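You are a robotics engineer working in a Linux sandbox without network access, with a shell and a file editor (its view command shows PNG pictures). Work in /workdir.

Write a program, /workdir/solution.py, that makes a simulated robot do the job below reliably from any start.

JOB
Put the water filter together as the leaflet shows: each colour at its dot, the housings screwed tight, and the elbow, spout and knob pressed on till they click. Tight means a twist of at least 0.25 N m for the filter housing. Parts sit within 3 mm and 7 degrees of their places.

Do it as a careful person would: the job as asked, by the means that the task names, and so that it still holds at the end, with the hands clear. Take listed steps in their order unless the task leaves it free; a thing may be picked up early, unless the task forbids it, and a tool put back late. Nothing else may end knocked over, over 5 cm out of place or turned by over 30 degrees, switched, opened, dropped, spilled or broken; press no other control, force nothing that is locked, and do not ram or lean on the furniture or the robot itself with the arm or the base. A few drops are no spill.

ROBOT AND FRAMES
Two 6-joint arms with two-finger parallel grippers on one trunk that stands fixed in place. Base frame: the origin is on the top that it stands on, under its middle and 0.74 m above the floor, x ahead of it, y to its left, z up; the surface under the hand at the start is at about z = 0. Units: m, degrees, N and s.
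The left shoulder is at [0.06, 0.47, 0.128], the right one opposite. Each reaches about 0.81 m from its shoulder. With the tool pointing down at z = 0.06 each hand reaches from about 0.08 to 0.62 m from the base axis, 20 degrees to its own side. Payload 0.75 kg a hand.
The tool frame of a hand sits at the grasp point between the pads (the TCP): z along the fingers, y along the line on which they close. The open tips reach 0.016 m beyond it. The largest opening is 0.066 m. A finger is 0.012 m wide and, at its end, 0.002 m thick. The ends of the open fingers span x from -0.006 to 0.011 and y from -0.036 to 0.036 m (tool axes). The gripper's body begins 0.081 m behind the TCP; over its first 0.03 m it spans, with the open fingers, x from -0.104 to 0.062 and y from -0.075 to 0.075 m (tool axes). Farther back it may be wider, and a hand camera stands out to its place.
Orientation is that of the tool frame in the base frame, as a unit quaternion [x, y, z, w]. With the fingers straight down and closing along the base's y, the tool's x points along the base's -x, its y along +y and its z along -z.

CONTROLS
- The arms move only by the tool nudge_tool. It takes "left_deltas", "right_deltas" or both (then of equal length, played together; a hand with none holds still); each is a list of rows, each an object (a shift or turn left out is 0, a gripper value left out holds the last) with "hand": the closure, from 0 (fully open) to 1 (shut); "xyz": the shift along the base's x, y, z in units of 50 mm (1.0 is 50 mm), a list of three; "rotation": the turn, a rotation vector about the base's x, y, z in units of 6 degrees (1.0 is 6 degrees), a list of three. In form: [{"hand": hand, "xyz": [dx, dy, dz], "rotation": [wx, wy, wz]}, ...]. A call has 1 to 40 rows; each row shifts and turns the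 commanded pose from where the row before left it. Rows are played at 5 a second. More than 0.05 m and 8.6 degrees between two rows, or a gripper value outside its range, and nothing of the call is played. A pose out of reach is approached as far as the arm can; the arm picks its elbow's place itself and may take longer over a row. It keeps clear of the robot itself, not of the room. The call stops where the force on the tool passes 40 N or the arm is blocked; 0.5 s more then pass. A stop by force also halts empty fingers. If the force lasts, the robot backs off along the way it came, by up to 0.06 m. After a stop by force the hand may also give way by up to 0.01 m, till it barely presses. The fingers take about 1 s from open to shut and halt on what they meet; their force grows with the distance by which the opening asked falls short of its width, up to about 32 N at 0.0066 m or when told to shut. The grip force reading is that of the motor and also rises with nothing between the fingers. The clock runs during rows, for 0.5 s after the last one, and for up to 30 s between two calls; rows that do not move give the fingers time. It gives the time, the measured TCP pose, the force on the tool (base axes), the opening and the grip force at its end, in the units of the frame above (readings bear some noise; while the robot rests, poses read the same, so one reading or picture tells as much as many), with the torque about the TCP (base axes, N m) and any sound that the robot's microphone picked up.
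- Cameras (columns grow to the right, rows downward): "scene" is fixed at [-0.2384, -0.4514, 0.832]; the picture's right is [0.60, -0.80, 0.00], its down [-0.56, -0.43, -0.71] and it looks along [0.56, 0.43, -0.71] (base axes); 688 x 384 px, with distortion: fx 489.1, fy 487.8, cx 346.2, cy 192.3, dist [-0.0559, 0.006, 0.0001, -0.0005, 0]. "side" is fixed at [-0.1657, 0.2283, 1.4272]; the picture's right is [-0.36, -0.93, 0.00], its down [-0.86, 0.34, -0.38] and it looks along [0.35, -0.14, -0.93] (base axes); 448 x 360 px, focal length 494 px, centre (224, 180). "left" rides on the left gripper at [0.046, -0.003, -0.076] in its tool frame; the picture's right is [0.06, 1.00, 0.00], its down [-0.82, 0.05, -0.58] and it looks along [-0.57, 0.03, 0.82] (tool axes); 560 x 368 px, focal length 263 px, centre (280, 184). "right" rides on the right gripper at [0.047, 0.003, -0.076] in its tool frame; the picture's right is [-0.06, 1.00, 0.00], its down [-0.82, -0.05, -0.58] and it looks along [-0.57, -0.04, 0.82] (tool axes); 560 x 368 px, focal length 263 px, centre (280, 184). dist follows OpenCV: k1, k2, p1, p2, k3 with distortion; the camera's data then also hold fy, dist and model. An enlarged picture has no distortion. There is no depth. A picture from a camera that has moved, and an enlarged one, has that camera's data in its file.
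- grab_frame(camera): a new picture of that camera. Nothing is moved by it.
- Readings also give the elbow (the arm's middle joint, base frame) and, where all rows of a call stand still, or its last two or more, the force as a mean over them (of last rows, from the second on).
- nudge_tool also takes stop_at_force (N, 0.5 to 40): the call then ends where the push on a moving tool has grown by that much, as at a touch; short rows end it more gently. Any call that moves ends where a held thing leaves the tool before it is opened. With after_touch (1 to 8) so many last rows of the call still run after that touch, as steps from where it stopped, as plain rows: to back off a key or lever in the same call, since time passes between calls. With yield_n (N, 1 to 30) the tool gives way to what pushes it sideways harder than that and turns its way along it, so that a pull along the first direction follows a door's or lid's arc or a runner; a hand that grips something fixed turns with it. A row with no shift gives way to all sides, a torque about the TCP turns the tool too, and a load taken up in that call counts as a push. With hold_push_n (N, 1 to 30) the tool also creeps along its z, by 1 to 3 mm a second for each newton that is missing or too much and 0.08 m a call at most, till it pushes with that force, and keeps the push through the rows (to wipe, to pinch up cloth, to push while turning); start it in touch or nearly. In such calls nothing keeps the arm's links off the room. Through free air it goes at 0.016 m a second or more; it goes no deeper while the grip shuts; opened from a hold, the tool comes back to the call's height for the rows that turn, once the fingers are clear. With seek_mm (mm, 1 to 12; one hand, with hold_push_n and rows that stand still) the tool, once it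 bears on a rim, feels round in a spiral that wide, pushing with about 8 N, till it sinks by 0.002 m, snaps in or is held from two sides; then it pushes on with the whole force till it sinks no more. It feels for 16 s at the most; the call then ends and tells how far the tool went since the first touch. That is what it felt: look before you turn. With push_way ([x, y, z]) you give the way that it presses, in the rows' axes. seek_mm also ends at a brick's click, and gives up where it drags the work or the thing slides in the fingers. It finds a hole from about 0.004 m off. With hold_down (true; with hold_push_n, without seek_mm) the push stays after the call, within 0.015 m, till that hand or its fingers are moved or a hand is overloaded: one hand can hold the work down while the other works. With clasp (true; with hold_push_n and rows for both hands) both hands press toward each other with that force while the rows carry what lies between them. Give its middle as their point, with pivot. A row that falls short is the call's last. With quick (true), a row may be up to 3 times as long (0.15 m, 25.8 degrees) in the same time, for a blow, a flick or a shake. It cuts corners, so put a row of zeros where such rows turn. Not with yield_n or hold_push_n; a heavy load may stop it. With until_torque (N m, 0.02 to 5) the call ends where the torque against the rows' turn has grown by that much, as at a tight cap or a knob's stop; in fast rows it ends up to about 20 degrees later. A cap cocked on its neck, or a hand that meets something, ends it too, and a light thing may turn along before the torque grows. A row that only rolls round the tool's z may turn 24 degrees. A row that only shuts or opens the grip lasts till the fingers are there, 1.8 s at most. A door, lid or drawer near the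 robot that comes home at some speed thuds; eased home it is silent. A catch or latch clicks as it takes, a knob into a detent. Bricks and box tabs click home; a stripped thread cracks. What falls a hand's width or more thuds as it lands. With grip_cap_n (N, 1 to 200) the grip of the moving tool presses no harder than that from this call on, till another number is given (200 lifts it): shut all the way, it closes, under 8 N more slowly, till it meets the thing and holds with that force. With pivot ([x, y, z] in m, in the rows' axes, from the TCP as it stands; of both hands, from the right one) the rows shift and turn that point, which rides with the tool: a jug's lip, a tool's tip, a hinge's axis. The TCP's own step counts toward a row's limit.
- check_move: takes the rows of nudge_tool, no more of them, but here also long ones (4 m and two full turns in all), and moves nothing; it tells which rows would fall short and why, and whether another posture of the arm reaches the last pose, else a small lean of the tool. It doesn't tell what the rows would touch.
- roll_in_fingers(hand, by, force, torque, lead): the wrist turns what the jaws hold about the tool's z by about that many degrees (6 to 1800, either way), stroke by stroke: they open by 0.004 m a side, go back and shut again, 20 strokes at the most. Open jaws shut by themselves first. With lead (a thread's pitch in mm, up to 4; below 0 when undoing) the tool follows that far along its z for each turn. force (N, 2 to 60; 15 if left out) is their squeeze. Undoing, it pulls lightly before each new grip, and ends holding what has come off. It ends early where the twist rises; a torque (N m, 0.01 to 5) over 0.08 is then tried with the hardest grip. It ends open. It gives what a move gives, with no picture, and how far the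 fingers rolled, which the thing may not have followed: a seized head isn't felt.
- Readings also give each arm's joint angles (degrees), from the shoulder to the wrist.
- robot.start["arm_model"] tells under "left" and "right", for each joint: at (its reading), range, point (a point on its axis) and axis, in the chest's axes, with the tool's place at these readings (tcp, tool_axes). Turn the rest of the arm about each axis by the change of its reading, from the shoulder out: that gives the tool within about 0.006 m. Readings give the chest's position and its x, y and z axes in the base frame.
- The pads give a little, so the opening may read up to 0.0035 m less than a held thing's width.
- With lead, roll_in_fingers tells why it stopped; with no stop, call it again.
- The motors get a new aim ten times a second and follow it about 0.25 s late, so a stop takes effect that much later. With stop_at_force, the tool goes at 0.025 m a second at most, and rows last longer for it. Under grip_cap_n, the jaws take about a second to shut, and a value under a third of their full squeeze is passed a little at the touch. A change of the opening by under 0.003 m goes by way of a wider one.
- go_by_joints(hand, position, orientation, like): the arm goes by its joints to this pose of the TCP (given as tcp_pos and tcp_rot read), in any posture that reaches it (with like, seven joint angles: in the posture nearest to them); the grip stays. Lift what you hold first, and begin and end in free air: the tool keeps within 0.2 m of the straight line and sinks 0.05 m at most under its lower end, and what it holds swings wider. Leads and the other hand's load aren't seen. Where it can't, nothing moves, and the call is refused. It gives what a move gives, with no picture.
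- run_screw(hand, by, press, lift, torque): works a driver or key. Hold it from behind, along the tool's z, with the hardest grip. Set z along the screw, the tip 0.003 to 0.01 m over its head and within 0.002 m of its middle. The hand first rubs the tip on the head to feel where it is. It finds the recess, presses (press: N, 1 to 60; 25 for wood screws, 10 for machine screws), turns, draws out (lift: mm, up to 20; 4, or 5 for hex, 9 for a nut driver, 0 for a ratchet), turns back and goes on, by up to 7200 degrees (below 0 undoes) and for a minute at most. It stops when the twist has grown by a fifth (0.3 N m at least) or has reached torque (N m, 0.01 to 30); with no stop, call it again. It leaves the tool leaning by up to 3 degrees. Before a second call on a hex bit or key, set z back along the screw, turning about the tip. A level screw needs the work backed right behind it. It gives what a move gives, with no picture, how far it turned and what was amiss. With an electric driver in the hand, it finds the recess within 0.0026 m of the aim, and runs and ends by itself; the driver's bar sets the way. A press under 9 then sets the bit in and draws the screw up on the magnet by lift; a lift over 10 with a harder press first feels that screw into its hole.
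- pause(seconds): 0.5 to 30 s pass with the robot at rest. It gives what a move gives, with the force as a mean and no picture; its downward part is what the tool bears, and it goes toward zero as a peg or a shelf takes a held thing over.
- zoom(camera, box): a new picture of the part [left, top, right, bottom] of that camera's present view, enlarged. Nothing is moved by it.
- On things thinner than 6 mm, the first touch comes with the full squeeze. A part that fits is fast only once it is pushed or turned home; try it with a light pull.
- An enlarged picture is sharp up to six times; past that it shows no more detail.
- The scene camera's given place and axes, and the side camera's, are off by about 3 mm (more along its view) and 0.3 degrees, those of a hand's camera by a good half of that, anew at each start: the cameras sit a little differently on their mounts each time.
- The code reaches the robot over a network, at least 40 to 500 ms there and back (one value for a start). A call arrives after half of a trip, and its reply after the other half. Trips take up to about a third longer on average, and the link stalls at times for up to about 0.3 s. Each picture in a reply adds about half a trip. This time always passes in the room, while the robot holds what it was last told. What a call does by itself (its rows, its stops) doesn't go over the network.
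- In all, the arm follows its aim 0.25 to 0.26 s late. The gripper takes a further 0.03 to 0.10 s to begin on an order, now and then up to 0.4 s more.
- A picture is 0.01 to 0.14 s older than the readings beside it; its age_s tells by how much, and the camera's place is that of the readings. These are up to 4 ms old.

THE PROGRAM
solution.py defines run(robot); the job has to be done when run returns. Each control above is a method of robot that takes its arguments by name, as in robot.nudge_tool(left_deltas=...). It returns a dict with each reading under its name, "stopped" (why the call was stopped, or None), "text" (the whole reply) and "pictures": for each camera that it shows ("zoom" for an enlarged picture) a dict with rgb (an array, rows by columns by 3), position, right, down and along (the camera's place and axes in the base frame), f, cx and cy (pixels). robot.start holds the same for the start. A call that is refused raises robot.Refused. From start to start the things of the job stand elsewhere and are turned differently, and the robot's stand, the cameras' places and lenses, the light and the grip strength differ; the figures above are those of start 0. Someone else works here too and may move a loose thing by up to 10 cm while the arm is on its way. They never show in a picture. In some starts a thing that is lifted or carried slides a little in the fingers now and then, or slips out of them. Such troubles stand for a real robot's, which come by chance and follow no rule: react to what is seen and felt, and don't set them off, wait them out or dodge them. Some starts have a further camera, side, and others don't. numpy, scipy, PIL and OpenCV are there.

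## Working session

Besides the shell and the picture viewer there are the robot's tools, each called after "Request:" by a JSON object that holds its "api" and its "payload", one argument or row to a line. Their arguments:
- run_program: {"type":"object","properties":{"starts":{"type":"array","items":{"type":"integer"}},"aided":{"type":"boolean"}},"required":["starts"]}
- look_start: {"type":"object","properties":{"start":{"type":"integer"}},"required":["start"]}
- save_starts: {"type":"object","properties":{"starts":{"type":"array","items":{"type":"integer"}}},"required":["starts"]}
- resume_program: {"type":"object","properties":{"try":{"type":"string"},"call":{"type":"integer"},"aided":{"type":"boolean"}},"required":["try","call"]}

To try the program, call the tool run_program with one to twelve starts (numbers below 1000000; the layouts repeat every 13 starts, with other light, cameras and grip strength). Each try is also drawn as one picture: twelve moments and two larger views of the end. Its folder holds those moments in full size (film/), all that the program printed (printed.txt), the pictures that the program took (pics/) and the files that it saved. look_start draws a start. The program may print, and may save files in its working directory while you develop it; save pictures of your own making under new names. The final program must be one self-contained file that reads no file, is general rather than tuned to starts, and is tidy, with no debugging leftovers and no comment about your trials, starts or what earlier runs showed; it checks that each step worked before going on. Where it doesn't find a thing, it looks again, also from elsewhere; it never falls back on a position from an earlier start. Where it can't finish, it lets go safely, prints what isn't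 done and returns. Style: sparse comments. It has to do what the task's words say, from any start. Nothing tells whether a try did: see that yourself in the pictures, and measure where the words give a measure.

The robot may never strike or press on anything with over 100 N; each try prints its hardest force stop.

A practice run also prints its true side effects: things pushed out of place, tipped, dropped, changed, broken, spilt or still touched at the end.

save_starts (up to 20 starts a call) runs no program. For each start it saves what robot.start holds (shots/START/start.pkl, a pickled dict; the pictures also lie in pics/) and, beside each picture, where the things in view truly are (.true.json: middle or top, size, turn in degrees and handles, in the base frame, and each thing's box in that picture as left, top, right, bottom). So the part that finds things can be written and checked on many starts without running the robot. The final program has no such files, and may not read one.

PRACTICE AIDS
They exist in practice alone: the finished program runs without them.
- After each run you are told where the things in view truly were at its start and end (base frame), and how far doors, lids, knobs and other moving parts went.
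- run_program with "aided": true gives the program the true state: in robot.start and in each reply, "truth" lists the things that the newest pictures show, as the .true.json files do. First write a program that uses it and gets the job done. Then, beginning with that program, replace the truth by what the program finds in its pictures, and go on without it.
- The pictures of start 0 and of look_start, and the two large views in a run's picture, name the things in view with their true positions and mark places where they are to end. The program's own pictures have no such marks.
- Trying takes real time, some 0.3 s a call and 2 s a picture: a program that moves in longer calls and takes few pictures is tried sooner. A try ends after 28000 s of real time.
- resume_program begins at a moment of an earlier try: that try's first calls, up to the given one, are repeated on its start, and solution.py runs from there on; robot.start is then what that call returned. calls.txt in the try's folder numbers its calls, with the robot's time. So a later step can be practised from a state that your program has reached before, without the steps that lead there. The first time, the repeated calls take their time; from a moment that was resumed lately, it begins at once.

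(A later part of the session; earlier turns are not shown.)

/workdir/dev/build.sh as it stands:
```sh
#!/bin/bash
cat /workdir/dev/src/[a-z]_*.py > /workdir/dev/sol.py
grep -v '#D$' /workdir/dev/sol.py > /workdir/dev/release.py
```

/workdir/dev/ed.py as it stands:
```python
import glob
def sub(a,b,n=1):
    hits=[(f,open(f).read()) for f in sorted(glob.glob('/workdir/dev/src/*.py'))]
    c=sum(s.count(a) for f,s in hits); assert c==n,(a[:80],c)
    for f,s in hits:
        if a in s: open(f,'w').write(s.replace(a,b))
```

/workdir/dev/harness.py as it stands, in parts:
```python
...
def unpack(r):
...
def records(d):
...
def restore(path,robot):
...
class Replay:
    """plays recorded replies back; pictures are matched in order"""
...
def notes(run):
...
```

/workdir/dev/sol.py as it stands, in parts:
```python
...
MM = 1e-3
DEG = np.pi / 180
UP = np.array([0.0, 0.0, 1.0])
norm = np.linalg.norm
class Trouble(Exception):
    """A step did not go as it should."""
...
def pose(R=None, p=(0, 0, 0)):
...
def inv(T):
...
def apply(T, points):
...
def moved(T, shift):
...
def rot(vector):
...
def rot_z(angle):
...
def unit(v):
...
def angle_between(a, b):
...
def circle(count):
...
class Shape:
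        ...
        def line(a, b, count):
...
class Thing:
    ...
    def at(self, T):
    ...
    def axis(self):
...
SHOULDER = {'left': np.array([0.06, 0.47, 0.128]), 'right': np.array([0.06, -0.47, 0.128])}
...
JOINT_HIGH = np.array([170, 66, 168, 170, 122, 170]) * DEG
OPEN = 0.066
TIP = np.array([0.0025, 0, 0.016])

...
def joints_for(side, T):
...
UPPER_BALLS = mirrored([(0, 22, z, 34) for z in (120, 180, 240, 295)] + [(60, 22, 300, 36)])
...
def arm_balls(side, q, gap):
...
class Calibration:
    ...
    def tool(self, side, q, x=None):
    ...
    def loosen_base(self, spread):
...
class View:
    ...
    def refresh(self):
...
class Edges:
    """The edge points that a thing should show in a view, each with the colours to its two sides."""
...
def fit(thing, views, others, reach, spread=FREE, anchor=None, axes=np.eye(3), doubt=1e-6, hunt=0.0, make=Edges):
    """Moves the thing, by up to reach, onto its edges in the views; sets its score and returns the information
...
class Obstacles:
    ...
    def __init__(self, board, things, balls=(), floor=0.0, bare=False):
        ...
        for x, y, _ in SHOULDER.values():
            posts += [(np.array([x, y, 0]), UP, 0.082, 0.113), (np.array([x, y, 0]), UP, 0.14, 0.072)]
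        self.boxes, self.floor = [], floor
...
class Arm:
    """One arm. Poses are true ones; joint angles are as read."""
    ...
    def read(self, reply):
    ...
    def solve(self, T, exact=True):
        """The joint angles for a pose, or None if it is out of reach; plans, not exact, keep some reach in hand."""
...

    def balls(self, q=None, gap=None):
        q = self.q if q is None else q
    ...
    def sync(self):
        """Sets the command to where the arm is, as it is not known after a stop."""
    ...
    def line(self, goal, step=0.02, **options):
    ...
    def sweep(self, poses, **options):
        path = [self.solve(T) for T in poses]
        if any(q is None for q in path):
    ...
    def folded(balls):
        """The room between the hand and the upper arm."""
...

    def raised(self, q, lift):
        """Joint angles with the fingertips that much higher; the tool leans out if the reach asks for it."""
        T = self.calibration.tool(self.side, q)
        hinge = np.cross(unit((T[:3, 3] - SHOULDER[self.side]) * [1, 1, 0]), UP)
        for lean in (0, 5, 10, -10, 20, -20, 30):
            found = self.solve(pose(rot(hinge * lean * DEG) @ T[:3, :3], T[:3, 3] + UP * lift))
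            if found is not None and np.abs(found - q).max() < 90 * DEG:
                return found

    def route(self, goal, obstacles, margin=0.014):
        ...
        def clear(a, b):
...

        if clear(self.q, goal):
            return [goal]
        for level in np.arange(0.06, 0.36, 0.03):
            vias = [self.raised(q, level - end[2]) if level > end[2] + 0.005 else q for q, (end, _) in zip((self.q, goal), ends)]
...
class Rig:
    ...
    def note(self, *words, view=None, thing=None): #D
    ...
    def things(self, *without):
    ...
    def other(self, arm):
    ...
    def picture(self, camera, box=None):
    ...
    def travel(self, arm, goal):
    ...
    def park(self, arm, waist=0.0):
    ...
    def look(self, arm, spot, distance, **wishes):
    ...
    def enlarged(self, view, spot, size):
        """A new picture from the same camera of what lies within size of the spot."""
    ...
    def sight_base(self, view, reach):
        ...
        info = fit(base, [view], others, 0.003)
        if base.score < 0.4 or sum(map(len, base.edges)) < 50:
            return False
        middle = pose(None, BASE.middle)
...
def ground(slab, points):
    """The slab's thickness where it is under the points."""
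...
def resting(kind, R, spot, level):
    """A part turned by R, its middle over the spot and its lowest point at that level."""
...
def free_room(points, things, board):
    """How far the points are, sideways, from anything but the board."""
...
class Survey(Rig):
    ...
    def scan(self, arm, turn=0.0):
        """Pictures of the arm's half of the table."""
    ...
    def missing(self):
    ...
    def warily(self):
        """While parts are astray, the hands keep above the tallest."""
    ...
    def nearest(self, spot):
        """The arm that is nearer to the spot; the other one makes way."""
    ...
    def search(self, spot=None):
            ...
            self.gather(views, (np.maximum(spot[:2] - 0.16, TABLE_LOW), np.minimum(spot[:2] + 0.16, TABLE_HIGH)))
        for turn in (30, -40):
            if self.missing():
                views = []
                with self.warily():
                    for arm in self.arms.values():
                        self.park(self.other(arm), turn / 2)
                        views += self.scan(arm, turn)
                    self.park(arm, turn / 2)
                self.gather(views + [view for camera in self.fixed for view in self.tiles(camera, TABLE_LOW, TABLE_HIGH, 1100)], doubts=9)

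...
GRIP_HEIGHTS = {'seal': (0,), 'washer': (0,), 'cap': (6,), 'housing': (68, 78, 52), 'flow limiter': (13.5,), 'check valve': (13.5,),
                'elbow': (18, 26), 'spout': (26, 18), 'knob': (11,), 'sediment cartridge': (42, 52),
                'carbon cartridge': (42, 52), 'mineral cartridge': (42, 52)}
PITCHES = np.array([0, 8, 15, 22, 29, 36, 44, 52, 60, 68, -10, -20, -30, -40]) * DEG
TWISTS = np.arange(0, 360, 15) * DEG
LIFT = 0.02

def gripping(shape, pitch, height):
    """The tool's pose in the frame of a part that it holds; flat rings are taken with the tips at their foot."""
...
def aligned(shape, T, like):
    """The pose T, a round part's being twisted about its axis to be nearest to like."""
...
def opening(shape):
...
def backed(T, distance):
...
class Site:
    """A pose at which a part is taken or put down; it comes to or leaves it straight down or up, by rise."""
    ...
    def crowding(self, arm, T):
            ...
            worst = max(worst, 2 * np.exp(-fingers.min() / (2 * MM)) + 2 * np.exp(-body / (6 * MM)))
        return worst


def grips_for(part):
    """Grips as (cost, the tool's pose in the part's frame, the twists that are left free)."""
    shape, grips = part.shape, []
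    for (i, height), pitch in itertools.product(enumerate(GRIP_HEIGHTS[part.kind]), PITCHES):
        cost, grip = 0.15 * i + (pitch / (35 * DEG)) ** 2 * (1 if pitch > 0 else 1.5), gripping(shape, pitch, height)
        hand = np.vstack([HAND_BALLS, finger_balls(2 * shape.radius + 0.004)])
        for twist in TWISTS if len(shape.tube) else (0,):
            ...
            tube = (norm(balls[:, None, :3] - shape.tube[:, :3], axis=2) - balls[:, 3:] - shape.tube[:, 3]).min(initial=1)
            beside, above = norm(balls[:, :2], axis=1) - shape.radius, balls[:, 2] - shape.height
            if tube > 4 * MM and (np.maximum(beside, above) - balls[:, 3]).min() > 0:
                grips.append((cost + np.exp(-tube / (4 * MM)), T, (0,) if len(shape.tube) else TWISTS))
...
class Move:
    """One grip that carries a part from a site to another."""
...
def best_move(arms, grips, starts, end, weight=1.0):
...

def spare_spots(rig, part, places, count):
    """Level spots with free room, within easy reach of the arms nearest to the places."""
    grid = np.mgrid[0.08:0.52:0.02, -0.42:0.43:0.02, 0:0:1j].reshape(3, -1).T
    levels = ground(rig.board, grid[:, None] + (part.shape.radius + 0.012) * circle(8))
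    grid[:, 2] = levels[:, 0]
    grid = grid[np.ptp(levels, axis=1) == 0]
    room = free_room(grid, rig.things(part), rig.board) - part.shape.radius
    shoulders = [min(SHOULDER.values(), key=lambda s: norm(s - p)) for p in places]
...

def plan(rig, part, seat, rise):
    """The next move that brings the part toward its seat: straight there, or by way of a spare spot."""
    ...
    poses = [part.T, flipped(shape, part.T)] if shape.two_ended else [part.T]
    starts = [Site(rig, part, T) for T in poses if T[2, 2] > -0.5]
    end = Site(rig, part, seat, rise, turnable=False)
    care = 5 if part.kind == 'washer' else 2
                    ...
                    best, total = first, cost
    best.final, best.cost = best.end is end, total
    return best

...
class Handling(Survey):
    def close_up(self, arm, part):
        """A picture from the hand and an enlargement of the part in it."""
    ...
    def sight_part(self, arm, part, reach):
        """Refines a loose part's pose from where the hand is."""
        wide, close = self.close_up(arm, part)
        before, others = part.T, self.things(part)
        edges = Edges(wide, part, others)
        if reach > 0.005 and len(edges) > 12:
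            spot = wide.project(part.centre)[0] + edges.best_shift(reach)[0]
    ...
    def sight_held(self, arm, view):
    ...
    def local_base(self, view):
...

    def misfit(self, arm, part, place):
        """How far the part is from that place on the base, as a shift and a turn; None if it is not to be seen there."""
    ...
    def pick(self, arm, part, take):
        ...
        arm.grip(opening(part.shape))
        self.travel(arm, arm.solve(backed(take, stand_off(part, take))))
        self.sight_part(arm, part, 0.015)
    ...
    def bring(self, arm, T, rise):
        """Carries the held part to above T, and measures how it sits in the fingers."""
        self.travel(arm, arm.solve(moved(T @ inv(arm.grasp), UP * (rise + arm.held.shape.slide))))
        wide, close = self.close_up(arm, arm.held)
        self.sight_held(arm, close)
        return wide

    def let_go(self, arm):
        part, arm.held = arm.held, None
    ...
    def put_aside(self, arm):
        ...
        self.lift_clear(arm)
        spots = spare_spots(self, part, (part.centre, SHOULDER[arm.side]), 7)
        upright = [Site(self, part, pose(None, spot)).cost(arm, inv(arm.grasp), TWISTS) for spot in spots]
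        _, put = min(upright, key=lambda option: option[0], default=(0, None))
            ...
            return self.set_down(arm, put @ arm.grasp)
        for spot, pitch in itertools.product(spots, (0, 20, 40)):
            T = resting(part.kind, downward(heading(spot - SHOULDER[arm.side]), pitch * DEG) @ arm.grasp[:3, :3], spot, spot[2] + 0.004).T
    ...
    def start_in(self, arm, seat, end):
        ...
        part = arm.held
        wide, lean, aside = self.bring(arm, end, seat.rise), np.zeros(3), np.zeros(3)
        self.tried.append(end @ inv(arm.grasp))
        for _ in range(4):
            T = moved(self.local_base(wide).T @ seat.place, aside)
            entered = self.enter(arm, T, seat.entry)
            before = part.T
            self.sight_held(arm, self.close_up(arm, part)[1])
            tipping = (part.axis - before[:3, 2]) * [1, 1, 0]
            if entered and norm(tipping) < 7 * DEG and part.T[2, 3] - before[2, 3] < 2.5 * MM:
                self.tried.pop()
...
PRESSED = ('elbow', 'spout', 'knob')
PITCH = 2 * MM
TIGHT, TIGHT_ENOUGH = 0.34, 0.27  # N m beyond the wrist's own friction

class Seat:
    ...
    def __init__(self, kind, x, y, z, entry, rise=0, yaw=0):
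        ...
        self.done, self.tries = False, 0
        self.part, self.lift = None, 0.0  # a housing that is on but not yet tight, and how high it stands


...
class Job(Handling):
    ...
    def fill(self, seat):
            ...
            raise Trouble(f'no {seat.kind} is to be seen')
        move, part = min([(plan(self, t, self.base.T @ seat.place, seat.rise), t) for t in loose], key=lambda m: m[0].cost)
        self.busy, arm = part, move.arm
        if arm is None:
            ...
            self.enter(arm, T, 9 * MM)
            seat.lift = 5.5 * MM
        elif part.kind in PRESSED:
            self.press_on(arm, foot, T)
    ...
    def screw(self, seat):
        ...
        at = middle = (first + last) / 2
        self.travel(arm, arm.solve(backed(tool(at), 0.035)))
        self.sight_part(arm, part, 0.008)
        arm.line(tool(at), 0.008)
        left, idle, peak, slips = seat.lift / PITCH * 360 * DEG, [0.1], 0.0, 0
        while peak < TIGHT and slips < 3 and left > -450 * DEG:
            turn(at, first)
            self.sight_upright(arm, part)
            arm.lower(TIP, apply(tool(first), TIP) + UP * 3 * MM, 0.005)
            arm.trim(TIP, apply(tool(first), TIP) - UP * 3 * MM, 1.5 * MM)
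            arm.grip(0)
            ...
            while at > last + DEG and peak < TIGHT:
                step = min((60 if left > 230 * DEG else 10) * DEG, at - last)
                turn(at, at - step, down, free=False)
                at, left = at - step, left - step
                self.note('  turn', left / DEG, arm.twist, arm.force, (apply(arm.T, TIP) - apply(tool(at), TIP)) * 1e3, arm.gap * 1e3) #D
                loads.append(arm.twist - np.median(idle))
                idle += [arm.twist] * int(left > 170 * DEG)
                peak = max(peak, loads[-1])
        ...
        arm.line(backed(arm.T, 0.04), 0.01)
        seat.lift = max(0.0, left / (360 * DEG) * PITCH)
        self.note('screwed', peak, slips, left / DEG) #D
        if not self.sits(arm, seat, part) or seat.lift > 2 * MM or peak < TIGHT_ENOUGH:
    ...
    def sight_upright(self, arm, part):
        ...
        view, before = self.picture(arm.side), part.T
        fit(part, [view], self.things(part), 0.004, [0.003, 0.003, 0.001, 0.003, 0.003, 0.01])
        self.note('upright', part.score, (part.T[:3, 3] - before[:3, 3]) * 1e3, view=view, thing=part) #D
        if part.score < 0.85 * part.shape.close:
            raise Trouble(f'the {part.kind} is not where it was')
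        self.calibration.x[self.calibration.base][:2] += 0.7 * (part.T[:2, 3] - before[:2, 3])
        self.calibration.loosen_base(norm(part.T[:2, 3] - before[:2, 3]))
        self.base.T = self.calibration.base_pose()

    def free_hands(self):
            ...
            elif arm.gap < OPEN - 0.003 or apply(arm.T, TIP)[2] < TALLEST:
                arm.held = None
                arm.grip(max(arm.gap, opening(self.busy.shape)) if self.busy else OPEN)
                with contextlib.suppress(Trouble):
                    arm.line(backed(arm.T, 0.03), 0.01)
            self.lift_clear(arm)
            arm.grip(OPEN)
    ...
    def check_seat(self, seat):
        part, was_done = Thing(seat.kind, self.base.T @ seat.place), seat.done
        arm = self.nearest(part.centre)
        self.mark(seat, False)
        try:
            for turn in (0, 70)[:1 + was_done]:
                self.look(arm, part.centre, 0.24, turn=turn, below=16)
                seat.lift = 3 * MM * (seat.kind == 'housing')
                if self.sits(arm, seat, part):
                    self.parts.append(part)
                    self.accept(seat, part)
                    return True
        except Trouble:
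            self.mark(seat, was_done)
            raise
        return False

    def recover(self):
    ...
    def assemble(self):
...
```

View /workdir/pics/t.png

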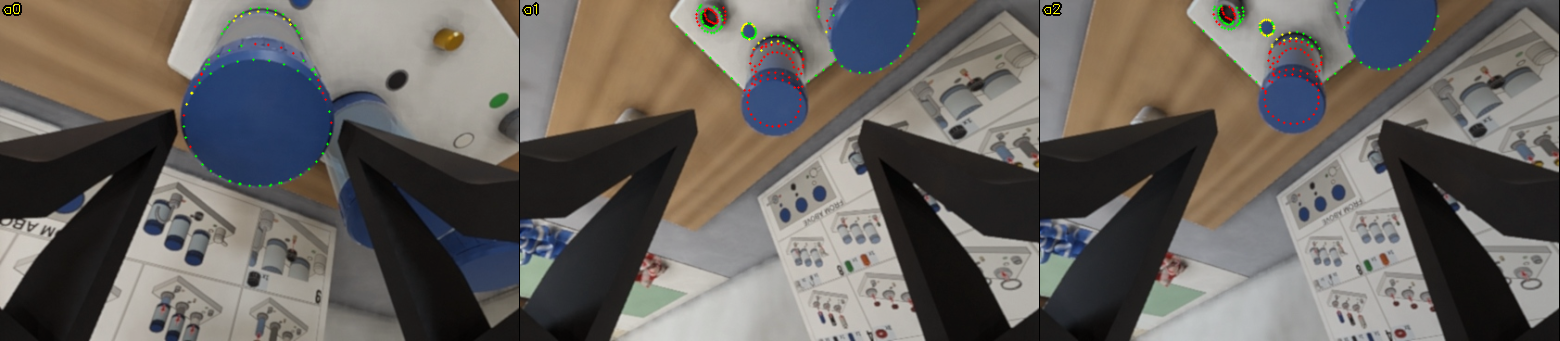

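```bash
cd /workdir/runs; for s in 2 7 10; do python - <<EOF
import re
L=open('036_start$s/out.txt').read().split('\n'); cur=[]
for l in L:
    w=l.split()
    if len(w)>3 and w[1]=='turn': cur.append(f"{float(w[2]):.0f}:{float(w[3])*100:.0f}"+(f"/{w[6]}" if float(w[3])>.25 else ''))
    elif len(w)>1 and w[1]=='upright': cur.append('|')
    elif len(w)>1 and w[1]=='strokes': cur=[]; head=' '.join(w[2:])
    elif len(w)>1 and w[1]=='screwed': print($s,head,len(cur),' '.join(cur[:6]),'...',' '.join(cur[-19:]))
    elif len(w)>3 and w[1]=='seated' and w[2]=='housing': print('     ',l[:80])
EOF
done; grep -B8 -m1 'screwed' 036_start10/out.txt | cut -c1-120; grep -B6 'screwed 0.91' 036_start2/out.txt | cut -c1-120
```

```text
      772@896[134] seated housing 0.79 [-0.2,0.2,0.5] [-0.4,0.4,2.1]
2 left 12.00 120.00 42 | 1014:7 954:9 | 894:8 834:3 ... 164:4 154:9 144:11 134:11 124:10 114:8 | 104:12 94:3 84:6 74:3 64:10 54:9 44:11 34:7 24:7 14:8 4:12 -6:46/52.80
      860@1050[146] seated housing 0.65 [0.411,-0.944,0.442] [-0.8,0.1,3.]
      926@1132[156] seated housing 0.73 [-0.3,-0.8,0.1] [-0.8,0.4,-0.]
2 left 0.00 180.00 51 | 949:6 889:6 829:8 | 769:9 ... 89:11 79:14 69:12 59:6 49:13 39:9 29:7 19:10 9:9 -1:9 -11:10 -21:8 -31:13 -41:9 -51:8 -61:6 -71:35/52.40 | -81:100/52.70
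      1017@1290[166] seated housing 0.61 [-0.5,-0.4,-0.7] [-0.5,0.6,0.]
      1053@1333[173] seated housing 0.72 [-0.4,0.,-0.1] [-0.2,0.,-0.8]
2 right 4.00 180.00 51 | 909:10 849:5 789:7 | 729:7 ... 49:10 39:9 29:11 19:7 9:6 -1:4 -11:7 -21:6 -31:4 -41:9 -51:7 -61:9 -71:8 -81:10 -91:9 -101:9 -111:20 | -121:64/53.20
      1141@1486[183] seated housing 0.68 [-0.6,-1.2,-0.4] [-0.8,0.4,-0.]
      584@550[100] seated housing 0.66 [-0.3,-0.6,-0.] [-1.1,0.7,0.8]
7 left 0.00 180.00 52 | 923:8 863:6 803:10 | 743:7 ... 53:6 43:8 33:7 23:11 13:9 3:8 -7:6 -17:9 -27:3 -37:8 -47:7 -57:8 -67:6 -77:7 -87:6 -97:5 | -107:11 -117:56/52.90
      675@688[110] seated housing 0.60 [-0.3,-0.5,0.3] [-0.9,0.7,2.7]
      736@758[120] seated housing 0.63 [-0.5,-0.9,-0.] [-1.1,0.7,0.]
7 left 0.00 180.00 51 | 921:4 861:6 801:4 | 741:9 ... 61:8 51:7 41:8 31:6 21:6 11:3 1:7 -9:9 -19:7 -29:7 -39:7 -49:13 -59:13 -69:6 -79:6 -89:7 -99:32/53.00 | -109:65/53.20
      829@899[130] seated housing 0.64 [-0.3,-1.,-1.1] [-1.,0.5,0.]
      868@938[137] seated housing 0.76 [-0.7,0.1,0.2] [-0.1,0.3,-4.2]
      713@738[127] seated housing 0.68 [0.2,0.3,1.2] [-0.4,0.1,-0.4]
10 left 24.00 120.00 35 | 1142:6 1082:11 | 1022:8 962:6 ... 542:7 482:11 | 422:6 362:7 | 302:8 242:12 | 182:5 172:11 162:9 152:8 142:9 132:7 122:26/52.80 | 112:36/53.30 102:67/52.70
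      804@887[140] seated housing 0.73 [0.1,-0.1,0.2] [-0.8,0.2,0.]
      859@952[150] seated housing 0.61 [0.2,-0.3,0.3] [-0.4,-0.,0.]
10 left 0.00 180.00 47 | 984:7 924:5 864:12 | 804:7 ... 114:8 104:10 94:11 84:11 74:7 64:7 54:5 44:12 34:10 24:7 14:7 4:4 -6:10 -16:9 -26:0 -36:9 | -46:17 -56:50/52.60
      941@1091[160] seated housing 0.62 [-0.2,-0.5,-0.7] [-0.7,0.4,-0.1]
      1709@1712[162] seated housing 0.07 [-0.9,-0.6,1.6] [-0.6,1.,0.2]
790@870   turn 141.98 0.09 [-3.2,2.3,0.] [0.1,-0.3,-0.7] 52.80
791@871   turn 131.98 0.07 [-2.,1.1,-1.2] [0.1,-0.4,-0.6] 52.80
792@872   turn 121.98 0.26 [-4.4,2.8,1.7] [0.1,-0.5,-0.6] 52.80
795@877[138] upright 0.65 [-0.1,0.2,-0.8]
795@877   trim [-2.4,1.1,2.1] [-4.2,6.4,-1.3]
796@878   trim [0.7,-1.3,3.3] [-4.9,6.2,-0.6]
798@881   turn 111.98 0.36 [6.1,-9.8,1.6] [-0.3,-0.,0.3] 53.30
799@882   turn 101.98 0.67 [2.4,-5.5,1.4] [-3.4,0.6,-0.3] 52.70
802@887 screwed 0.59 1 101.98
1005@1271   turn -70.70 0.35 [3.3,-3.6,-3.4] [1.5,0.4,-2.5] 52.40
1008@1278[164] upright 0.68 [0.539,1.23,-1.015]
1009@1280   low [-1.6,2.5,-7.] [-3.1,3.3,-0.4]
1009@1280   trim [-1.6,2.5,-1.] [-3.1,3.3,-0.4]
1010@1281   trim [-0.3,0.2,-1.4] [-4.1,4.1,-1.2]
1012@1284   turn -80.70 1.00 [2.,-5.,-1.6] [0.8,-1.1,-4.4] 52.70
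1015@1290 screwed 0.91 0 -80.70
```

```bash
cd /workdir/runs; sed -n '/^ck c659/,/^ck c678/p' 036_start2/out.txt | cut -c1-130;  grep -v ' trim \|  low ' 036_start2/out.txt | sed -n '/^ck c678/,/grip/p' | cut -c1-130; grep -v ' trim \|  low ' 036_start10/out.txt | sed -n '/^ck c26[0-9]/,/^ck c370/p' | cut -c1-130
```

```text
ck c659
659@763 PLAN cap [85.,31.] right True 1.59 9.77 22.00 [157.1,-338.5,15.9]
663@770[119] sight cap 0.91 [-0.6,-3.1,-1.8] z 8.83 tilt 27.52
666@772[120] sight cap 0.90 [-0.1,-0.2,0.] z 8.87 tilt 27.43
667@774 ASTRAY [2.4,3.7,14.1] [-0.3,-0.2,0.5] [0.3,0.3,1.5]
669@776   trim [-1.8,6.4,14.9] [-0.8,0.3,0.8]
670@777   trim [-1.8,5.9,14.8] [-0.1,0.8,0.8]
671@778   trim [-1.7,4.9,14.9] [-0.4,1.3,0.5]
672@779   trim [-1.7,4.7,14.9] [-0.7,0.7,-0.3]
673@780   trim [-1.7,4.6,14.8] [-0.6,0.8,-0.2]
674@781   trim [-1.7,4.5,14.8] [-0.7,0.9,0.5]
676@783   low [-1.8,4.3,14.7] [0.3,0.5,0.3]
677@784   low [-1.8,4.1,14.8] [-0.8,0.1,-0.2]
678@784   low [-1.8,4.,14.8] [-0.6,0.,-0.1]
Trouble: the fingers do not get down to the cap.
678@784 TROUBLE the fingers do not get down to the cap [379.8,466.9,286.8,57.4] [155.,-338.2,26.,58.3]
ck c678
ck c678
683@791 ASTRAY [-4.2,30.,20.1] [-7.1,-3.8,1.7] [0.8,0.1,-2.]
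697@812 found cap 0.56 [155.9,-339.7,16.5] 26.40
ck c697
697@812 PLAN cap [85.,31.] right True 2.26 16.93 20.00 [155.9,-339.7,16.5]
701@818[121] sight cap 0.87 [-0.1,-1.3,-0.5] z 10.60 tilt 27.51
704@820[122] sight cap 0.82 [0.697,-0.695,-0.765] z 9.84 tilt 26.84
707@824 grip -1.05 [0.99,-0.561,-1.068] [0.7,-1.7,-2.1] gap 42.80 29.10
ck c266
266@272 PLAN washer [85.,31.] left False 1.52 21.97 22.00 [627.9,304.6,3.]
270@278[39] sight washer 0.87 [-1.1,-0.3,2.3] z 2.33 tilt 0.10
273@280[40] sight washer 0.75 [-0.6,0.4,0.4] z 2.76 tilt 0.16
277@284 grip -0.56 [0.1,-0.,-1.6] [0.396,-0.208,-1.581] gap 27.00 21.40
Trouble: the left arm was stopped: stopped in row 3 (left hand): the held thing left the tool; the commanded pose is now the measu
279@286 TROUBLE the left arm was stopped: stopped in row 3 (left hand): the held thing left the tool; the commanded pose is now th
ck c279
293@301 found washer 0.44 [629.9,304.2,3.] 0.19
ck c293
293@301 PLAN washer [85.,31.] left False 1.63 28.97 29.00 [629.9,304.2,3.]
297@307[41] sight washer 0.83 [-1.9,1.9,2.4] z 2.42 tilt 0.69
300@309[42] sight washer 0.68 [-0.7,1.,0.6] z 3.01 tilt 0.72
304@313 grip 0.78 [0.836,-0.611,-0.159] [2.1,-1.,0.8] gap 0.00 16.60
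Trouble: the washer is not in the fingers.
304@313 TROUBLE the washer is not in the fingers [630.2,304.6,6.1,0.] [371.1,-467.,284.7,66.1]
ck c304
318@329 found washer 0.43 [630.8,303.2,3.] 0.21
ck c318
318@329 PLAN washer [85.,31.] left False 1.75 19.89 20.00 [630.8,303.2,3.]
322@336[43] sight washer 0.90 [0.839,-1.597,-0.535] z -0.51 tilt 0.04
325@337[44] sight washer 0.85 [-0.1,0.3,-0.2] z -0.67 tilt 0.42
329@342 grip -0.85 [2.6,-1.3,-1.9] [2.6,-1.4,-2.1] gap 28.90 20.50
333@351[45] held washer 0.93 [0.221,-0.119,-0.308] [-0.3,0.3,0.]
ck c339
339@358 PLAN washer [85.,31.] right True 0.23 0.00 0.00 [140.6,-0.2,3.]
344@367[46] sight washer 0.93 [-0.1,1.9,0.4] z 0.36 tilt 0.14
347@368[47] sight washer 0.92 [-0.2,-0.3,-0.] z 0.34 tilt 0.19
350@371 grip 0.11 [1.147,-0.658,-0.903] [1.063,-0.495,-1.431] gap 28.80 20.90
354@376[48] held washer 0.85 [-0.5,-0.1,1.] [-1.2,-0.,-0.]
354@376[49] base 0.51 0.69 [0.,-0.,-0.2] [0.404,0.015,-1.579]
364@387 enter -2.96 [-0.5,-0.8,16.] 2.43 [-3.8,-3.6,-0.9]
366@387[50] held washer 0.73 [0.284,0.001,-1.066] [-0.2,-4.,-0.3]
370@390[51] base 0.58 1.98 [0.1,-0.1,0.] [0.404,0.015,-1.579]
370@390[52] seated washer 0.90 [0.,0.,-0.4] [2.,0.6,-0.]
370@390 DONE washer
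ck c370
```

```bash
cd /workdir/dev; cat > t23.py <<'EOF'
from sol import *
import harness,sys,ds,sol
for k,tag,v,t,o in harness.notes('036_start10'):
    if tag=='sight' and 38<k<45:
        u=t.at(t.T)
        for r in (.004,.002): fit(u,[v],o,r,[0.008,0.008,0.002,.02,.02,.2])
        print(k,round(t.score,2),t.T[:3,3]*1e3,round(u.score,2),u.T[:3,3]*1e3)
    if k>45: break
R=harness.records('/workdir/runs/036_start2')
for i in (666,667,668,678,706,707):
    n,k,r=R[i]
    if 'right_tcp_pos' not in r: continue
    T=pose(Rotation.from_quat(r['right_tcp_rot']).as_matrix(),r['right_tcp_pos']); q=joints_for('right',T); b=arm_balls('right',q,.058)
    rr=norm(b[:,:2]-SHOULDER['right'][:2],axis=1)-.113; h=b[:,2]-.082; d=np.where((rr>0)&(h>0),np.hypot(rr,h),np.maximum(rr,h))-b[:,3]
    j=np.argmin(d[len(UPPER_BALLS):])+len(UPPER_BALLS)
    print(i,n,q/DEG,d[j],apply(inv(T),b[j,:3]),Arm.folded(b),r['text'][:300] if i==667 else '')
EOF
python t23.py
```

```text
39 0.87 [626.785 304.326   2.326] 0.86 [629.232 302.95   -0.774]
40 0.75 [626.154 304.769   2.756] 0.85 [629.453 303.076  -0.971]
41 0.83 [628.039 306.085   2.419] 0.84 [630.126 302.746  -0.951]
42 0.68 [627.37  307.073   3.013] 0.84 [629.83  303.224  -0.494]
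43 0.9 [631.656 301.583  -0.509] 0.89 [631.633 301.574  -0.574]
44 0.85 [631.531 301.891  -0.667] 0.84 [631.492 301.883  -0.756]
667 nudge_tool [  66.6    -23.734  151.56    -7.722   55.436 -124.038] 0.006672348223426775 [-0.014  0.042 -0.043] 0.1316210040291554 clock: 774.0
left_tcp_pos: [0.3778, 0.4705, 0.3036]
left_tcp_rot: [0.001, 1.0, 0.0, 0.025]
left_force: [-0.1, 0.2, 0.0]
left_wrist_torque: [0.03, -0.02, 0.01]
left_finger_gap: 0.0574
left_grip_force: 0.1
left_joint angles: [-0.1, -8.2, 0.0, 84.8, 0.0, 100.6, -0.3]
left_elbow: [0.0784, 0.4666, 0.4332
668 go_by_joints [  66.599  -23.595  151.497   -7.729   55.617 -124.04 ] 0.006568988627372463 [-0.014  0.042 -0.043] 0.1314123023103166 
678 nudge_tool [  65.71   -23.311  151.889   -7.72    54.397 -124.704] 0.00592643011960413 [-0.014  0.042 -0.043] 0.13216070676166441 
706 nudge_tool [ 71.376 -14.564 150.489 -15.335  54.727  43.612] 0.014245154394610483 [ 0.048 -0.    -0.082] 0.1480554723251493 
707 nudge_tool [ 71.445 -14.149 150.51  -15.409  54.826  43.768] 0.013254627464787713 [ 0.048 -0.    -0.082] 0.14797299496843308 
```

```bash
cd /workdir/dev; cat > e.py <<'EOF'
from ed import sub
# reach
sub('''    def balls(self, q=None, gap=None):''','''    def nearly(self, T, leans=(0, 1.5, 3, 5, 8)):
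        """Joint angles for the pose; the tool leans out about its tips if the reach asks for it."""
        tips = apply(T, TIP)
        hinge = np.cross(unit((tips - SHOULDER[self.side]) * [1, 1, 0]), UP)
        options = (self.solve(pose(rot(hinge * lean * DEG), tips) @ pose(None, -tips) @ T) for lean in leans)
        return next((q for q in options if q is not None), None)

    def balls(self, q=None, gap=None):''')
sub("path = [self.solve(T) for T in poses]","path = [self.nearly(T) for T in poses]")
sub('''        """Joint angles with the fingertips that much higher; the tool leans out if the reach asks for it."""
        T = self.calibration.tool(self.side, q)
        hinge = np.cross(unit((T[:3, 3] - SHOULDER[self.side]) * [1, 1, 0]), UP)
        for lean in (0, 5, 10, -10, 20, -20, 30):
            found = self.solve(pose(rot(hinge * lean * DEG) @ T[:3, :3], T[:3, 3] + UP * lift))
            if found is not None and np.abs(found - q).max() < 90 * DEG:
                return found
''','''        found = self.nearly(moved(self.calibration.tool(self.side, q), UP * lift), (0, 5, 10, -10, 20, -20, 30))
        return found if found is not None and np.abs(found - q).max() < 90 * DEG else None
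''')
sub("self.travel(arm, arm.solve(backed(take,","self.travel(arm, arm.nearly(backed(take,")
sub("self.travel(arm, arm.solve(moved(T @","self.travel(arm, arm.nearly(moved(T @")
sub("self.travel(arm, arm.solve(backed(tool(at), 0.035)))","self.travel(arm, arm.nearly(backed(tool(at), 0.035)))")
sub('''        if clear(self.q, goal):
            return [goal]
''','''        if ends[1][1] < min(ends[0][1], -0.012):
            return None
        if clear(self.q, goal):
            return [goal]
''')
sub('''    def raised(self, q, lift):''','''    def cramped(self, q, gap):
        """The room between the hand and the arm's foot by the readings, which the robot's own guard goes by."""
        balls = arm_balls(self.side, q, gap)[len(UPPER_BALLS):]
        out, up = norm(balls[:, :2] - SHOULDER[self.side][:2], axis=1) - FOOT[0], balls[:, 2] - FOOT[1]
        return (np.hypot(np.maximum(out, 0), np.maximum(up, 0)) - balls[:, 3]).min()

    def raised(self, q, lift):''')
sub("(np.array([x, y, 0]), UP, 0.082, 0.113)","(np.array([x, y, 0]), UP, FOOT[1], FOOT[0])")
sub("OPEN = 0.066\n","FOOT = 0.113, 0.082  # radius and height\nOPEN = 0.066\n")
sub('''        return worst

''','''        if norm(T[:2, 3] - SHOULDER[arm.side][:2]) < 0.26:
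            worst += 8 * np.exp(-arm.cramped(path[0], opening(self.part.shape)) / (4 * MM))
        return worst

''')
# parking while searching
sub('''        for turn in (30, -40):
            if self.missing():
                views = []
                with self.warily():
                    for arm in self.arms.values():
                        self.park(self.other(arm), turn / 2)
                        views += self.scan(arm, turn)
                    self.park(arm, turn / 2)
''','''        for turn, waist in ((30, 0), (-40, -20)):
            if self.missing():
                views = []
                with self.warily():
                    for arm in self.arms.values():
                        self.park(self.other(arm))
                        views += self.scan(arm, turn)
                    for arm in self.arms.values():
                        self.park(arm, waist)
''')
# base
sub("        if base.score < 0.4 or sum(map(len, base.edges)) < 50:\n","        if sum(e.hits - 0.25 * len(e) for e in base.edges) < 10 or sum(map(len, base.edges)) < 50:\n")
sub('''    def misfit(self, arm, part, place):''','''    def base_view(self, arm, view):
        """The view, or if that shows too little of the base, one from farther back."""
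        for _ in range(2):
            if len(Edges(view, self.base, self.things(self.base))) > 80:
                break
            self.travel(arm, arm.nearly(moved(arm.T, 0.055 * unit(arm.T[:3, 0] * [1, 1, 0]) + 0.015 * UP)))
            view = self.picture(arm.side)
            self.note('peek') #D
        return view

    def misfit(self, arm, part, place):''')
sub('''        wide, close = self.close_up(arm, part)
        base = self.local_base(wide)
        close.refresh()
        part.T = anchor''','''        wide = self.base_view(arm, self.picture(arm.side))
        base = self.local_base(wide)
        close = self.enlarged(wide, part.centre, 0.008 + 1.1 * part.shape.reach)
        part.T = anchor''')
sub('''        wide, lean, aside = self.bring(arm, end, seat.rise), np.zeros(3), np.zeros(3)
        self.tried.append(end @ inv(arm.grasp))
        for _ in range(4):
            T = moved(self.local_base(wide).T @ seat.place, aside)
''','''        wide, lean, aside = self.bring(arm, end, seat.rise), np.zeros(3), np.zeros(3)
        self.tried.append(end @ inv(arm.grasp))
        view = self.base_view(arm, wide)
        base = self.local_base(view)
        if view is not wide or norm((base.T @ seat.place - part.T)[:2, 3]) > 0.012:
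            self.bring(arm, aligned(part.shape, base.T @ seat.place, part.T), seat.rise)
        for _ in range(4):
            T = moved(base.T @ seat.place, aside)
''')
sub('''            self.sight_held(arm, close)
        raise Trouble(f'the {part.kind} does not go in')''','''            self.sight_held(arm, close)
            if len(Edges(wide, self.base, self.things(self.base))) > 80:
                base = self.local_base(wide)
        raise Trouble(f'the {part.kind} does not go in')''')
# planner
sub("TWISTS = np.arange(0, 360, 15) * DEG\n","ACROSS = np.array([90, 105, 75, 120, 60, 135, 45, 150, -90, -105, -75, -120, -60, -135]) * DEG\nTWISTS = np.arange(0, 360, 15) * DEG\n")
sub('''def grips_for(part):
    """Grips as (cost, the tool's pose in the part's frame, the twists that are left free)."""
    shape, grips = part.shape, []
    for (i, height), pitch in itertools.product(enumerate(GRIP_HEIGHTS[part.kind]), PITCHES):
        cost, grip = 0.15 * i + (pitch / (35 * DEG)) ** 2 * (1 if pitch > 0 else 1.5), gripping(shape, pitch, height)
''','''def grips_for(part, across=False):
    """Grips, from its top or across it, as (cost, the tool's pose in the part's frame, the twists that are left free)."""
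    shape, grips = part.shape, []
    heights, pitches = ((shape.height / 2 / MM,), ACROSS) if across else (GRIP_HEIGHTS[part.kind], PITCHES)
    for (i, height), pitch in itertools.product(enumerate(heights), pitches):
        cost = 0.15 * i + ((abs(pitch) - across * np.pi / 2) / (35 * DEG)) ** 2 * (1 if pitch > 0 else 1.5)
        grip = gripping(shape, pitch, height)
''')
sub("beside, above = norm(balls[:, :2], axis=1) - shape.radius, balls[:, 2] - shape.height\n            if tube > 4 * MM and (np.maximum(beside, above)",
    "beside, beyond = norm(balls[:, :2], axis=1) - shape.radius, np.abs(balls[:, 2] - shape.height / 2) - shape.height / 2\n            if tube > 4 * MM and (np.maximum(beside, beyond)")
sub('''def spare_spots(rig, part, places, count):
    """Level spots with free room, within easy reach of the arms nearest to the places."""
    grid = np.mgrid[0.08:0.52:0.02, -0.42:0.43:0.02, 0:0:1j].reshape(3, -1).T
    levels = ground(rig.board, grid[:, None] + (part.shape.radius + 0.012) * circle(8))
''','''def spare_spots(rig, part, places, count, lying=False):
    """Level spots with free room, within easy reach of the arms nearest to the places."""
    grid = np.mgrid[0.08:0.52:0.02, -0.42:0.43:0.02, 0:0:1j].reshape(3, -1).T
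    size = part.shape.reach if lying else part.shape.radius
    levels = ground(rig.board, grid[:, None] + (size + 0.012) * circle(8))
''')
sub("room = free_room(grid, rig.things(part), rig.board) - part.shape.radius","room = free_room(grid, rig.things(part), rig.board) - size")
sub('''def plan(rig, part, seat, rise):''','''def plan_laying(rig, part, starts):
    """A move that lays the part on its side in such a way that it can then be stood up."""
    arms, across, grips = list(rig.arms.values()), grips_for(part, across=True), grips_for(part)
    level = rot(unit(np.cross(UP, part.axis + (1e-3, 0, 0))) * (np.pi / 2 - angle_between(part.axis, UP))) @ part.T[:3, :3]
    best, total = Move(), np.inf
    for spot in spare_spots(rig, part, (part.centre,), 5, lying=True):
        standing = Site(rig, part, pose(None, spot))
        for yaw in TWISTS[::3] if total > 1.5 else ():
            lying = Site(rig, part, resting(part.kind, rot_z(yaw) @ level, spot, spot[2]).T, turnable=False)
            first = best_move(arms, across, starts, lying, 0.4)
            if first.cost < total:
                cost = first.cost + best_move(arms, grips, [lying], standing, 0.2).cost
                if cost < total:
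                    best, total = first, cost
    return best, total + 6


def plan(rig, part, seat, rise):''')
sub("    starts = [Site(rig, part, T) for T in poses if T[2, 2] > -0.5]\n","    starts = [Site(rig, part, T) for T in poses]\n")
sub('''    best.final, best.cost = best.end is end, total
''','''    if total > 7 and part.axis[2] < 0.8:
        best, total = min((best, total), plan_laying(rig, part, starts), key=lambda option: option[1])
    best.final, best.cost = best.end is end, total
''')
sub("spots = spare_spots(self, part, (part.centre, SHOULDER[arm.side]), 7)\n        upright = [Site(self, part, pose(None, spot)).cost(arm, inv(arm.grasp), TWISTS) for spot in spots]",
    "places = part.centre, SHOULDER[arm.side]\n        upright = [Site(self, part, pose(None, spot)).cost(arm, inv(arm.grasp), TWISTS) for spot in spare_spots(self, part, places, 7)]")
sub("for spot, pitch in itertools.product(spots, (0, 20, 40)):","for spot, pitch in itertools.product(spare_spots(self, part, places, 7, lying=True), (0, 20, 40)):")
# freeing hands
sub('''                arm.held = None
                arm.grip(max(arm.gap, opening(self.busy.shape)) if self.busy else OPEN)
''','''                arm.held = None
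                arm.sync()
                if arm.gap > 0.002:  # shut fingers may stand within a ring
                    arm.grip(max(arm.gap, opening(self.busy.shape)) if self.busy else OPEN)
''')
# checking seats
sub('''        part, was_done = Thing(seat.kind, self.base.T @ seat.place), seat.done
        arm = self.nearest(part.centre)
        self.mark(seat, False)
        try:
            for turn in (0, 70)[:1 + was_done]:
                self.look(arm, part.centre, 0.24, turn=turn, below=16)
                seat.lift = 3 * MM * (seat.kind == 'housing')
                if self.sits(arm, seat, part):
                    self.parts.append(part)
                    self.accept(seat, part)
                    return True
        except Trouble:
            self.mark(seat, was_done)
            raise
        return False
''','''        part, was_done, misses = Thing(seat.kind, self.base.T @ seat.place), seat.done, 0
        arm = self.nearest(part.centre)
        self.mark(seat, False)
        self.parts.append(part)
        for turn in (0, 70, -70, 120):
            with contextlib.suppress(Trouble):
                self.look(arm, part.centre, 0.24, turn=turn, below=16)
                seat.lift = 3 * MM * (seat.kind == 'housing')
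                if self.sits(arm, seat, part):
                    seat.left = min(seat.left, seat.lift / PITCH * 360 * DEG - 100 * DEG)
                    self.accept(seat, part)
                    return True
                misses += 1
            if misses > was_done:
                break
        self.parts.remove(part)
        self.mark(seat, was_done and misses < 2)
        return seat.done
''')
# screwing
sub("PITCH = 2 * MM\n","PITCH, THREAD = 2 * MM, 1090 * DEG\n")
sub("        self.part, self.lift = None, 0.0  # a housing that is on but not yet tight, and how high it stands\n",
    "        self.part, self.lift, self.left = None, 0.0, THREAD  # a housing not yet tight, its height and the turn to go\n")
sub("            seat.lift = 5.5 * MM\n","            seat.lift, seat.left = 6 * MM, THREAD\n")
sub("        left, idle, peak, slips = seat.lift / PITCH * 360 * DEG, [0.1], 0.0, 0\n        while peak < TIGHT and slips < 3 and left > -450 * DEG:",
    "        idle, peak, slips, end = [0.09], 0.0, 0, min(seat.left, 0) - 450 * DEG\n        while peak < TIGHT and slips < 3 and seat.left > end:")
sub("                step = min((60 if left > 230 * DEG else 10) * DEG, at - last)\n","                step = min(np.clip(seat.left - 45 * DEG, (5 if peak > 0.1 else 9) * DEG, 61 * DEG), at - last)\n")
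sub("                at, left = at - step, left - step\n","                at, seat.left = at - step, seat.left - step\n")
sub("self.note('  turn', left / DEG,","self.note('  turn', seat.left / DEG,")
sub("int(left > 170 * DEG)","int(seat.left > 60 * DEG)")
sub("seat.lift = max(0.0, left / (360 * DEG) * PITCH)\n        self.note('screwed', peak, slips, left / DEG) #D","seat.lift = max(0.0, seat.left / (360 * DEG) * PITCH)\n        self.note('screwed', peak, slips, seat.left / DEG) #D")
sub('''        fit(part, [view], self.things(part), 0.004, [0.003, 0.003, 0.001, 0.003, 0.003, 0.01])
        self.note('upright', part.score, (part.T[:3, 3] - before[:3, 3]) * 1e3, view=view, thing=part) #D
        if part.score < 0.85 * part.shape.close:
            raise Trouble(f'the {part.kind} is not where it was')
        self.calibration.x[self.calibration.base][:2] += 0.7 * (part.T[:2, 3] - before[:2, 3])
        self.calibration.loosen_base(norm(part.T[:2, 3] - before[:2, 3]))
''','''        top, middle = UP * 0.8 * part.shape.height, part.centre
        for reach in (0.005, 0.003):
            fit(part, [view], self.things(part), reach, [0.003, 0.003, 0.002, 0.03, 0.03, 0.01], before)
        self.note('upright', part.score, (part.T[:3, 3] - before[:3, 3]) * 1e3, part.axis, view=view, thing=part) #D
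        if part.score < 0.85 * part.shape.close:
            raise Trouble(f'the {part.kind} is not where it was')
        part.T = pose(None, apply(part.T, top) - top)
        self.calibration.x[self.calibration.base][:2] += 0.7 * (part.centre - middle)[:2]
        self.calibration.loosen_base(norm((part.centre - middle)[:2]))
''')
sub('''        self.sight_part(arm, part, 0.008)
        arm.line(tool(at), 0.008)
''','''        self.sight_upright(arm, part)
        arm.line(tool(at), 0.008)
''')
sub('''        move, part = min([(plan(self, t, self.base.T @ seat.place, seat.rise), t) for t in loose], key=lambda m: m[0].cost)
''','''        move, part = self.choose(seat, loose)
''') if False else None
EOF
python e.py && ./build.sh && (python t24.py "[5,9]" > /tmp/a.txt & python t24.py "[10,12]"; wait; cat /tmp/a.txt)
cat > t23.py <<'EOF'
from sol import *
import harness
for s in (2,7,10):
    print(s,[ (len(Edges(v,t,o)),tag[0]) if tag=='nobase' else len(Edges(v,t,o)) for k,tag,v,t,o in harness.notes(f'036_start{s}') if tag in('base','nobase')][:75])
EOF
python t23.py
```

```text
10 14 s se:l0/0 se:l7/8 se:l3/20>r0/0 wa:l0/0 wa:l8/8 wa:l22/22>r0/0 se:l1/0 ca:l15/15 mi:l29/29 ca:l0/0 ca:r22/22 ca:r8/8 ho:r29/29 ho:r8/8>l8/8 ho:r2/2>r54/36>r15/15 fl:l0/0 ch:r0/0 el:l22/22 sp:r15/15 kn:l8/8
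12 27 s se:r22/22 se:l8/8 se:l12/8 wa:l0/0>r0/0 wa:l8/8 wa:l20/20>l0/0 se:l29/29 ca:l15/15 mi:l0/0 ca:r0/0 ca:r0/0 ca:r6/15 ho:r0/0 ho:r46/44>r0/0 ho:r30/30>r54/36>l8/8 fl:l0/0>r0/0 ch:l0/0 el:r15/15 sp:r0/0>r29/29 kn:r8/8
5 21 s se:l0/0 se:l8/8 se:l6/20>r0/0 wa:l0/0 wa:l8/8 wa:l0/0>r0/0 se:l0/0 ca:l15/15 mi:l29/29 ca:l8/8 ca:r22/22 ca:r22/8 ho:r29/29 ho:r46/44>l8/8 ho:r15/15>r46/44>r15/15 fl:l37/52>l0/0 ch:l22/22 el:r0/0>l8/8 sp:r15/15 kn:l8/8
9 22 s se:l0/0 se:l8/8 se:l10/10>r0/0 wa:l0/0 wa:l8/8 wa:l10/10>r0/0 se:l0/0 ca:l15/15 mi:l11/10>r8/8 ca:l8/8 ca:r22/22 ca:r8/8 ho:r29/29 ho:r8/8>l8/8 ho:r38/52>r15/15 fl:r0/0>l0/0 ch:r40/52>r0/0 el:r0/0>l8/8 sp:r15/15 kn:r0/0>r46/44>l8/8
2 [153, 143, 174, 207, 88, 127, 443, 278, 254, 389, 130, 216, 138, 490, 323, 481, 132, 269, 227, 196, 226, 234, (46, 'n'), 500, 409, 431, 496, 412, 510, 470, 129, 230, 203, 261, 199, 229, 200, 193, 66, 196, 227, 292, 211, 192, 195, 190, 213, 164, 206, 118, 227, 245, 303, 131, 164, 155, 227]
7 [146, 142, 234, 212, 158, 165, 132, 209, 234, 349, 151, 209, 201, 194, 302, 277, 86, 101, 187, 262, 267, 282, 192, 261, 270, 276, 283, 303, 258, 278, 161, 213, (217, 'n'), (208, 'n'), (202, 'n'), (207, 'n'), (213, 'n'), (206, 'n'), (223, 'n'), (205, 'n'), (214, 'n'), (208, 'n'), (218, 'n'), (213, 'n'), (213, 'n'), (216, 'n'), (213, 'n'), (213, 'n'), (200, 'n'), (217, 'n'), (213, 'n'), (206, 'n'), (231, 'n'), (216, 'n')]
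10 [162, 205, 221, 240, 182, 219, 135, 214, 199, 279, 152, 215, 165, 170, 256, 250, (38, 'n'), 548, 439, 396, 162, 551, 438, 451, 151, 190, 207, 221, 198, 257, (45, 'n'), 443, 423, 451, 133, 242, 236, 275, 194, 183, 369, 402]
```

```bash
cd /workdir/dev; cat > t25.py <<'EOF'
"""smoke test: replays from checkpoints"""
import sol,harness,os,sys,traceback,io,contextlib
os.makedirs('/tmp/rp',exist_ok=True); os.chdir('/tmp/rp')
run=sys.argv[1]; rp=harness.Replay(run); full=rp.R
for n in map(int,sys.argv[2:]):
    rp.R=full[:n+90]; rp.i=n
    j=n
    while 'left_tcp_pos' not in full[j][2]: j-=1
    rp.start=harness.unpack(full[j][2])
    rec=harness.Rec(rp); out=io.StringIO()
    with contextlib.redirect_stdout(out):
        try:
            job=harness.restore(f'{run}/ck/c{n}',rec); rp.i=n
            for s in job.seats: s.__dict__.setdefault('left',sol.THREAD)
            job.assemble()
        except SystemExit: pass
        except Exception: print(traceback.format_exc()[-700:])
    L=[l[:110] for l in out.getvalue().split('\n') if not any(w in l for w in(' trim ',' low ','Trouble:','ck c'))]
    print('==',n,*L[:7],*(['...']+L[-7:] if 'Error' in out.getvalue() else []),sep='\n')
EOF
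python t25.py 036_start2 772 1297 490 474
```

```text
==
772
774@0 strokes left 12.00 120.00
778@905[1] upright 0.64 [-0.3,-1.5,-0.3] [0.,-0.,1.]
779@905 ASTRAY [-0.1,2.2,35.5] [0.,-0.1,-0.2] [-3.5,3.9,-1.6]
781@905 ASTRAY [-0.1,2.2,35.5] [0.,-0.1,-0.2] [-3.5,3.9,-1.6]
782@905 TROUBLE the left arm falls short [411.6,32.8,155.9,65.4] [374.6,-476.5,281.,65.7]
783@905 ASTRAY [-2.7,0.3,-13.9] [-0.,-0.,-0.] [-3.5,3.9,-1.6]
788@905 ASTRAY [-2.7,0.3,-13.9] [-0.,-0.,-0.] [-3.5,3.9,-1.6]
==
1297
1299@0 PLAN knob [0.,-42.] left True 0.16 8.07 8.00 [228.5,40.7,22.]
1304@1672[1] sight knob 0.23 [0.853,0.723,-0.204] z 11.82 tilt 0.21
1307@1674[2] sight knob 0.28 [-0.1,-0.3,-0.1] z 11.67 tilt 0.43
1312@1680 grip -1.09 [1.3,-1.8,-1.1] [1.,-1.,-1.8] gap 26.70 29.30
1316@1684[3] held knob 0.49 [0.1,0.1,-0.9] [-0.5,4.2,0.8]
1316@1684[4] base 0.51 3.97 [-0.1,-0.1,0.3] [0.4,0.,-1.7]
1328@1698 enter 0.66 [0.2,-0.7,10.2] 0.87 [-0.5,1.3,2.1]
==
490
496@574[1] held mineral cartridge 0.81 [-0.2,-0.,0.1] [0.1,-0.2,0.]
514@593[2] base 0.68 1.12 [0.1,0.1,0.] [0.4,0.,-1.7]
515@593[3] seated carbon cartridge 0.76 [-0.1,-0.3,1.] [0.309,-0.737,-0.005]
515@593 DONE carbon cartridge
518@596[4] base 0.71 0.95 [0.2,0.,0.2] [0.4,0.,-1.7]
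519@596[5] seated sediment cartridge 0.81 [0.,-0.2,-0.2] [-0.2,-0.1,-0.]
519@596 DONE sediment cartridge
==
474
476@0 PLAN mineral cartridge [85.,31.] left True 1.10 22.24 22.00 [258.3,438.7,31.]
480@553[1] sight mineral cartridge 0.84 [0.2,2.4,0.8] z 0.92 tilt 1.36
483@555[2] sight mineral cartridge 0.83 [-0.6,0.,-0.3] z 0.65 tilt 1.34
493@569 TROUBLE the fingers do not get down to the mineral cartridge [410.7,-57.9,135.1,34.6] [371.3,-479.3,28
496@569 ASTRAY [0.5,0.,-30.] [-0.,-0.,-0.] [-1.4,1.8,-0.3]
498@569 ASTRAY [0.5,0.,-30.] [-0.,-0.,-0.] [-1.4,1.8,-0.3]
500@569 ASTRAY [-10.7,1.2,-32.4] [-1.1,-4.8,0.2] [-1.4,1.8,-0.3]
```

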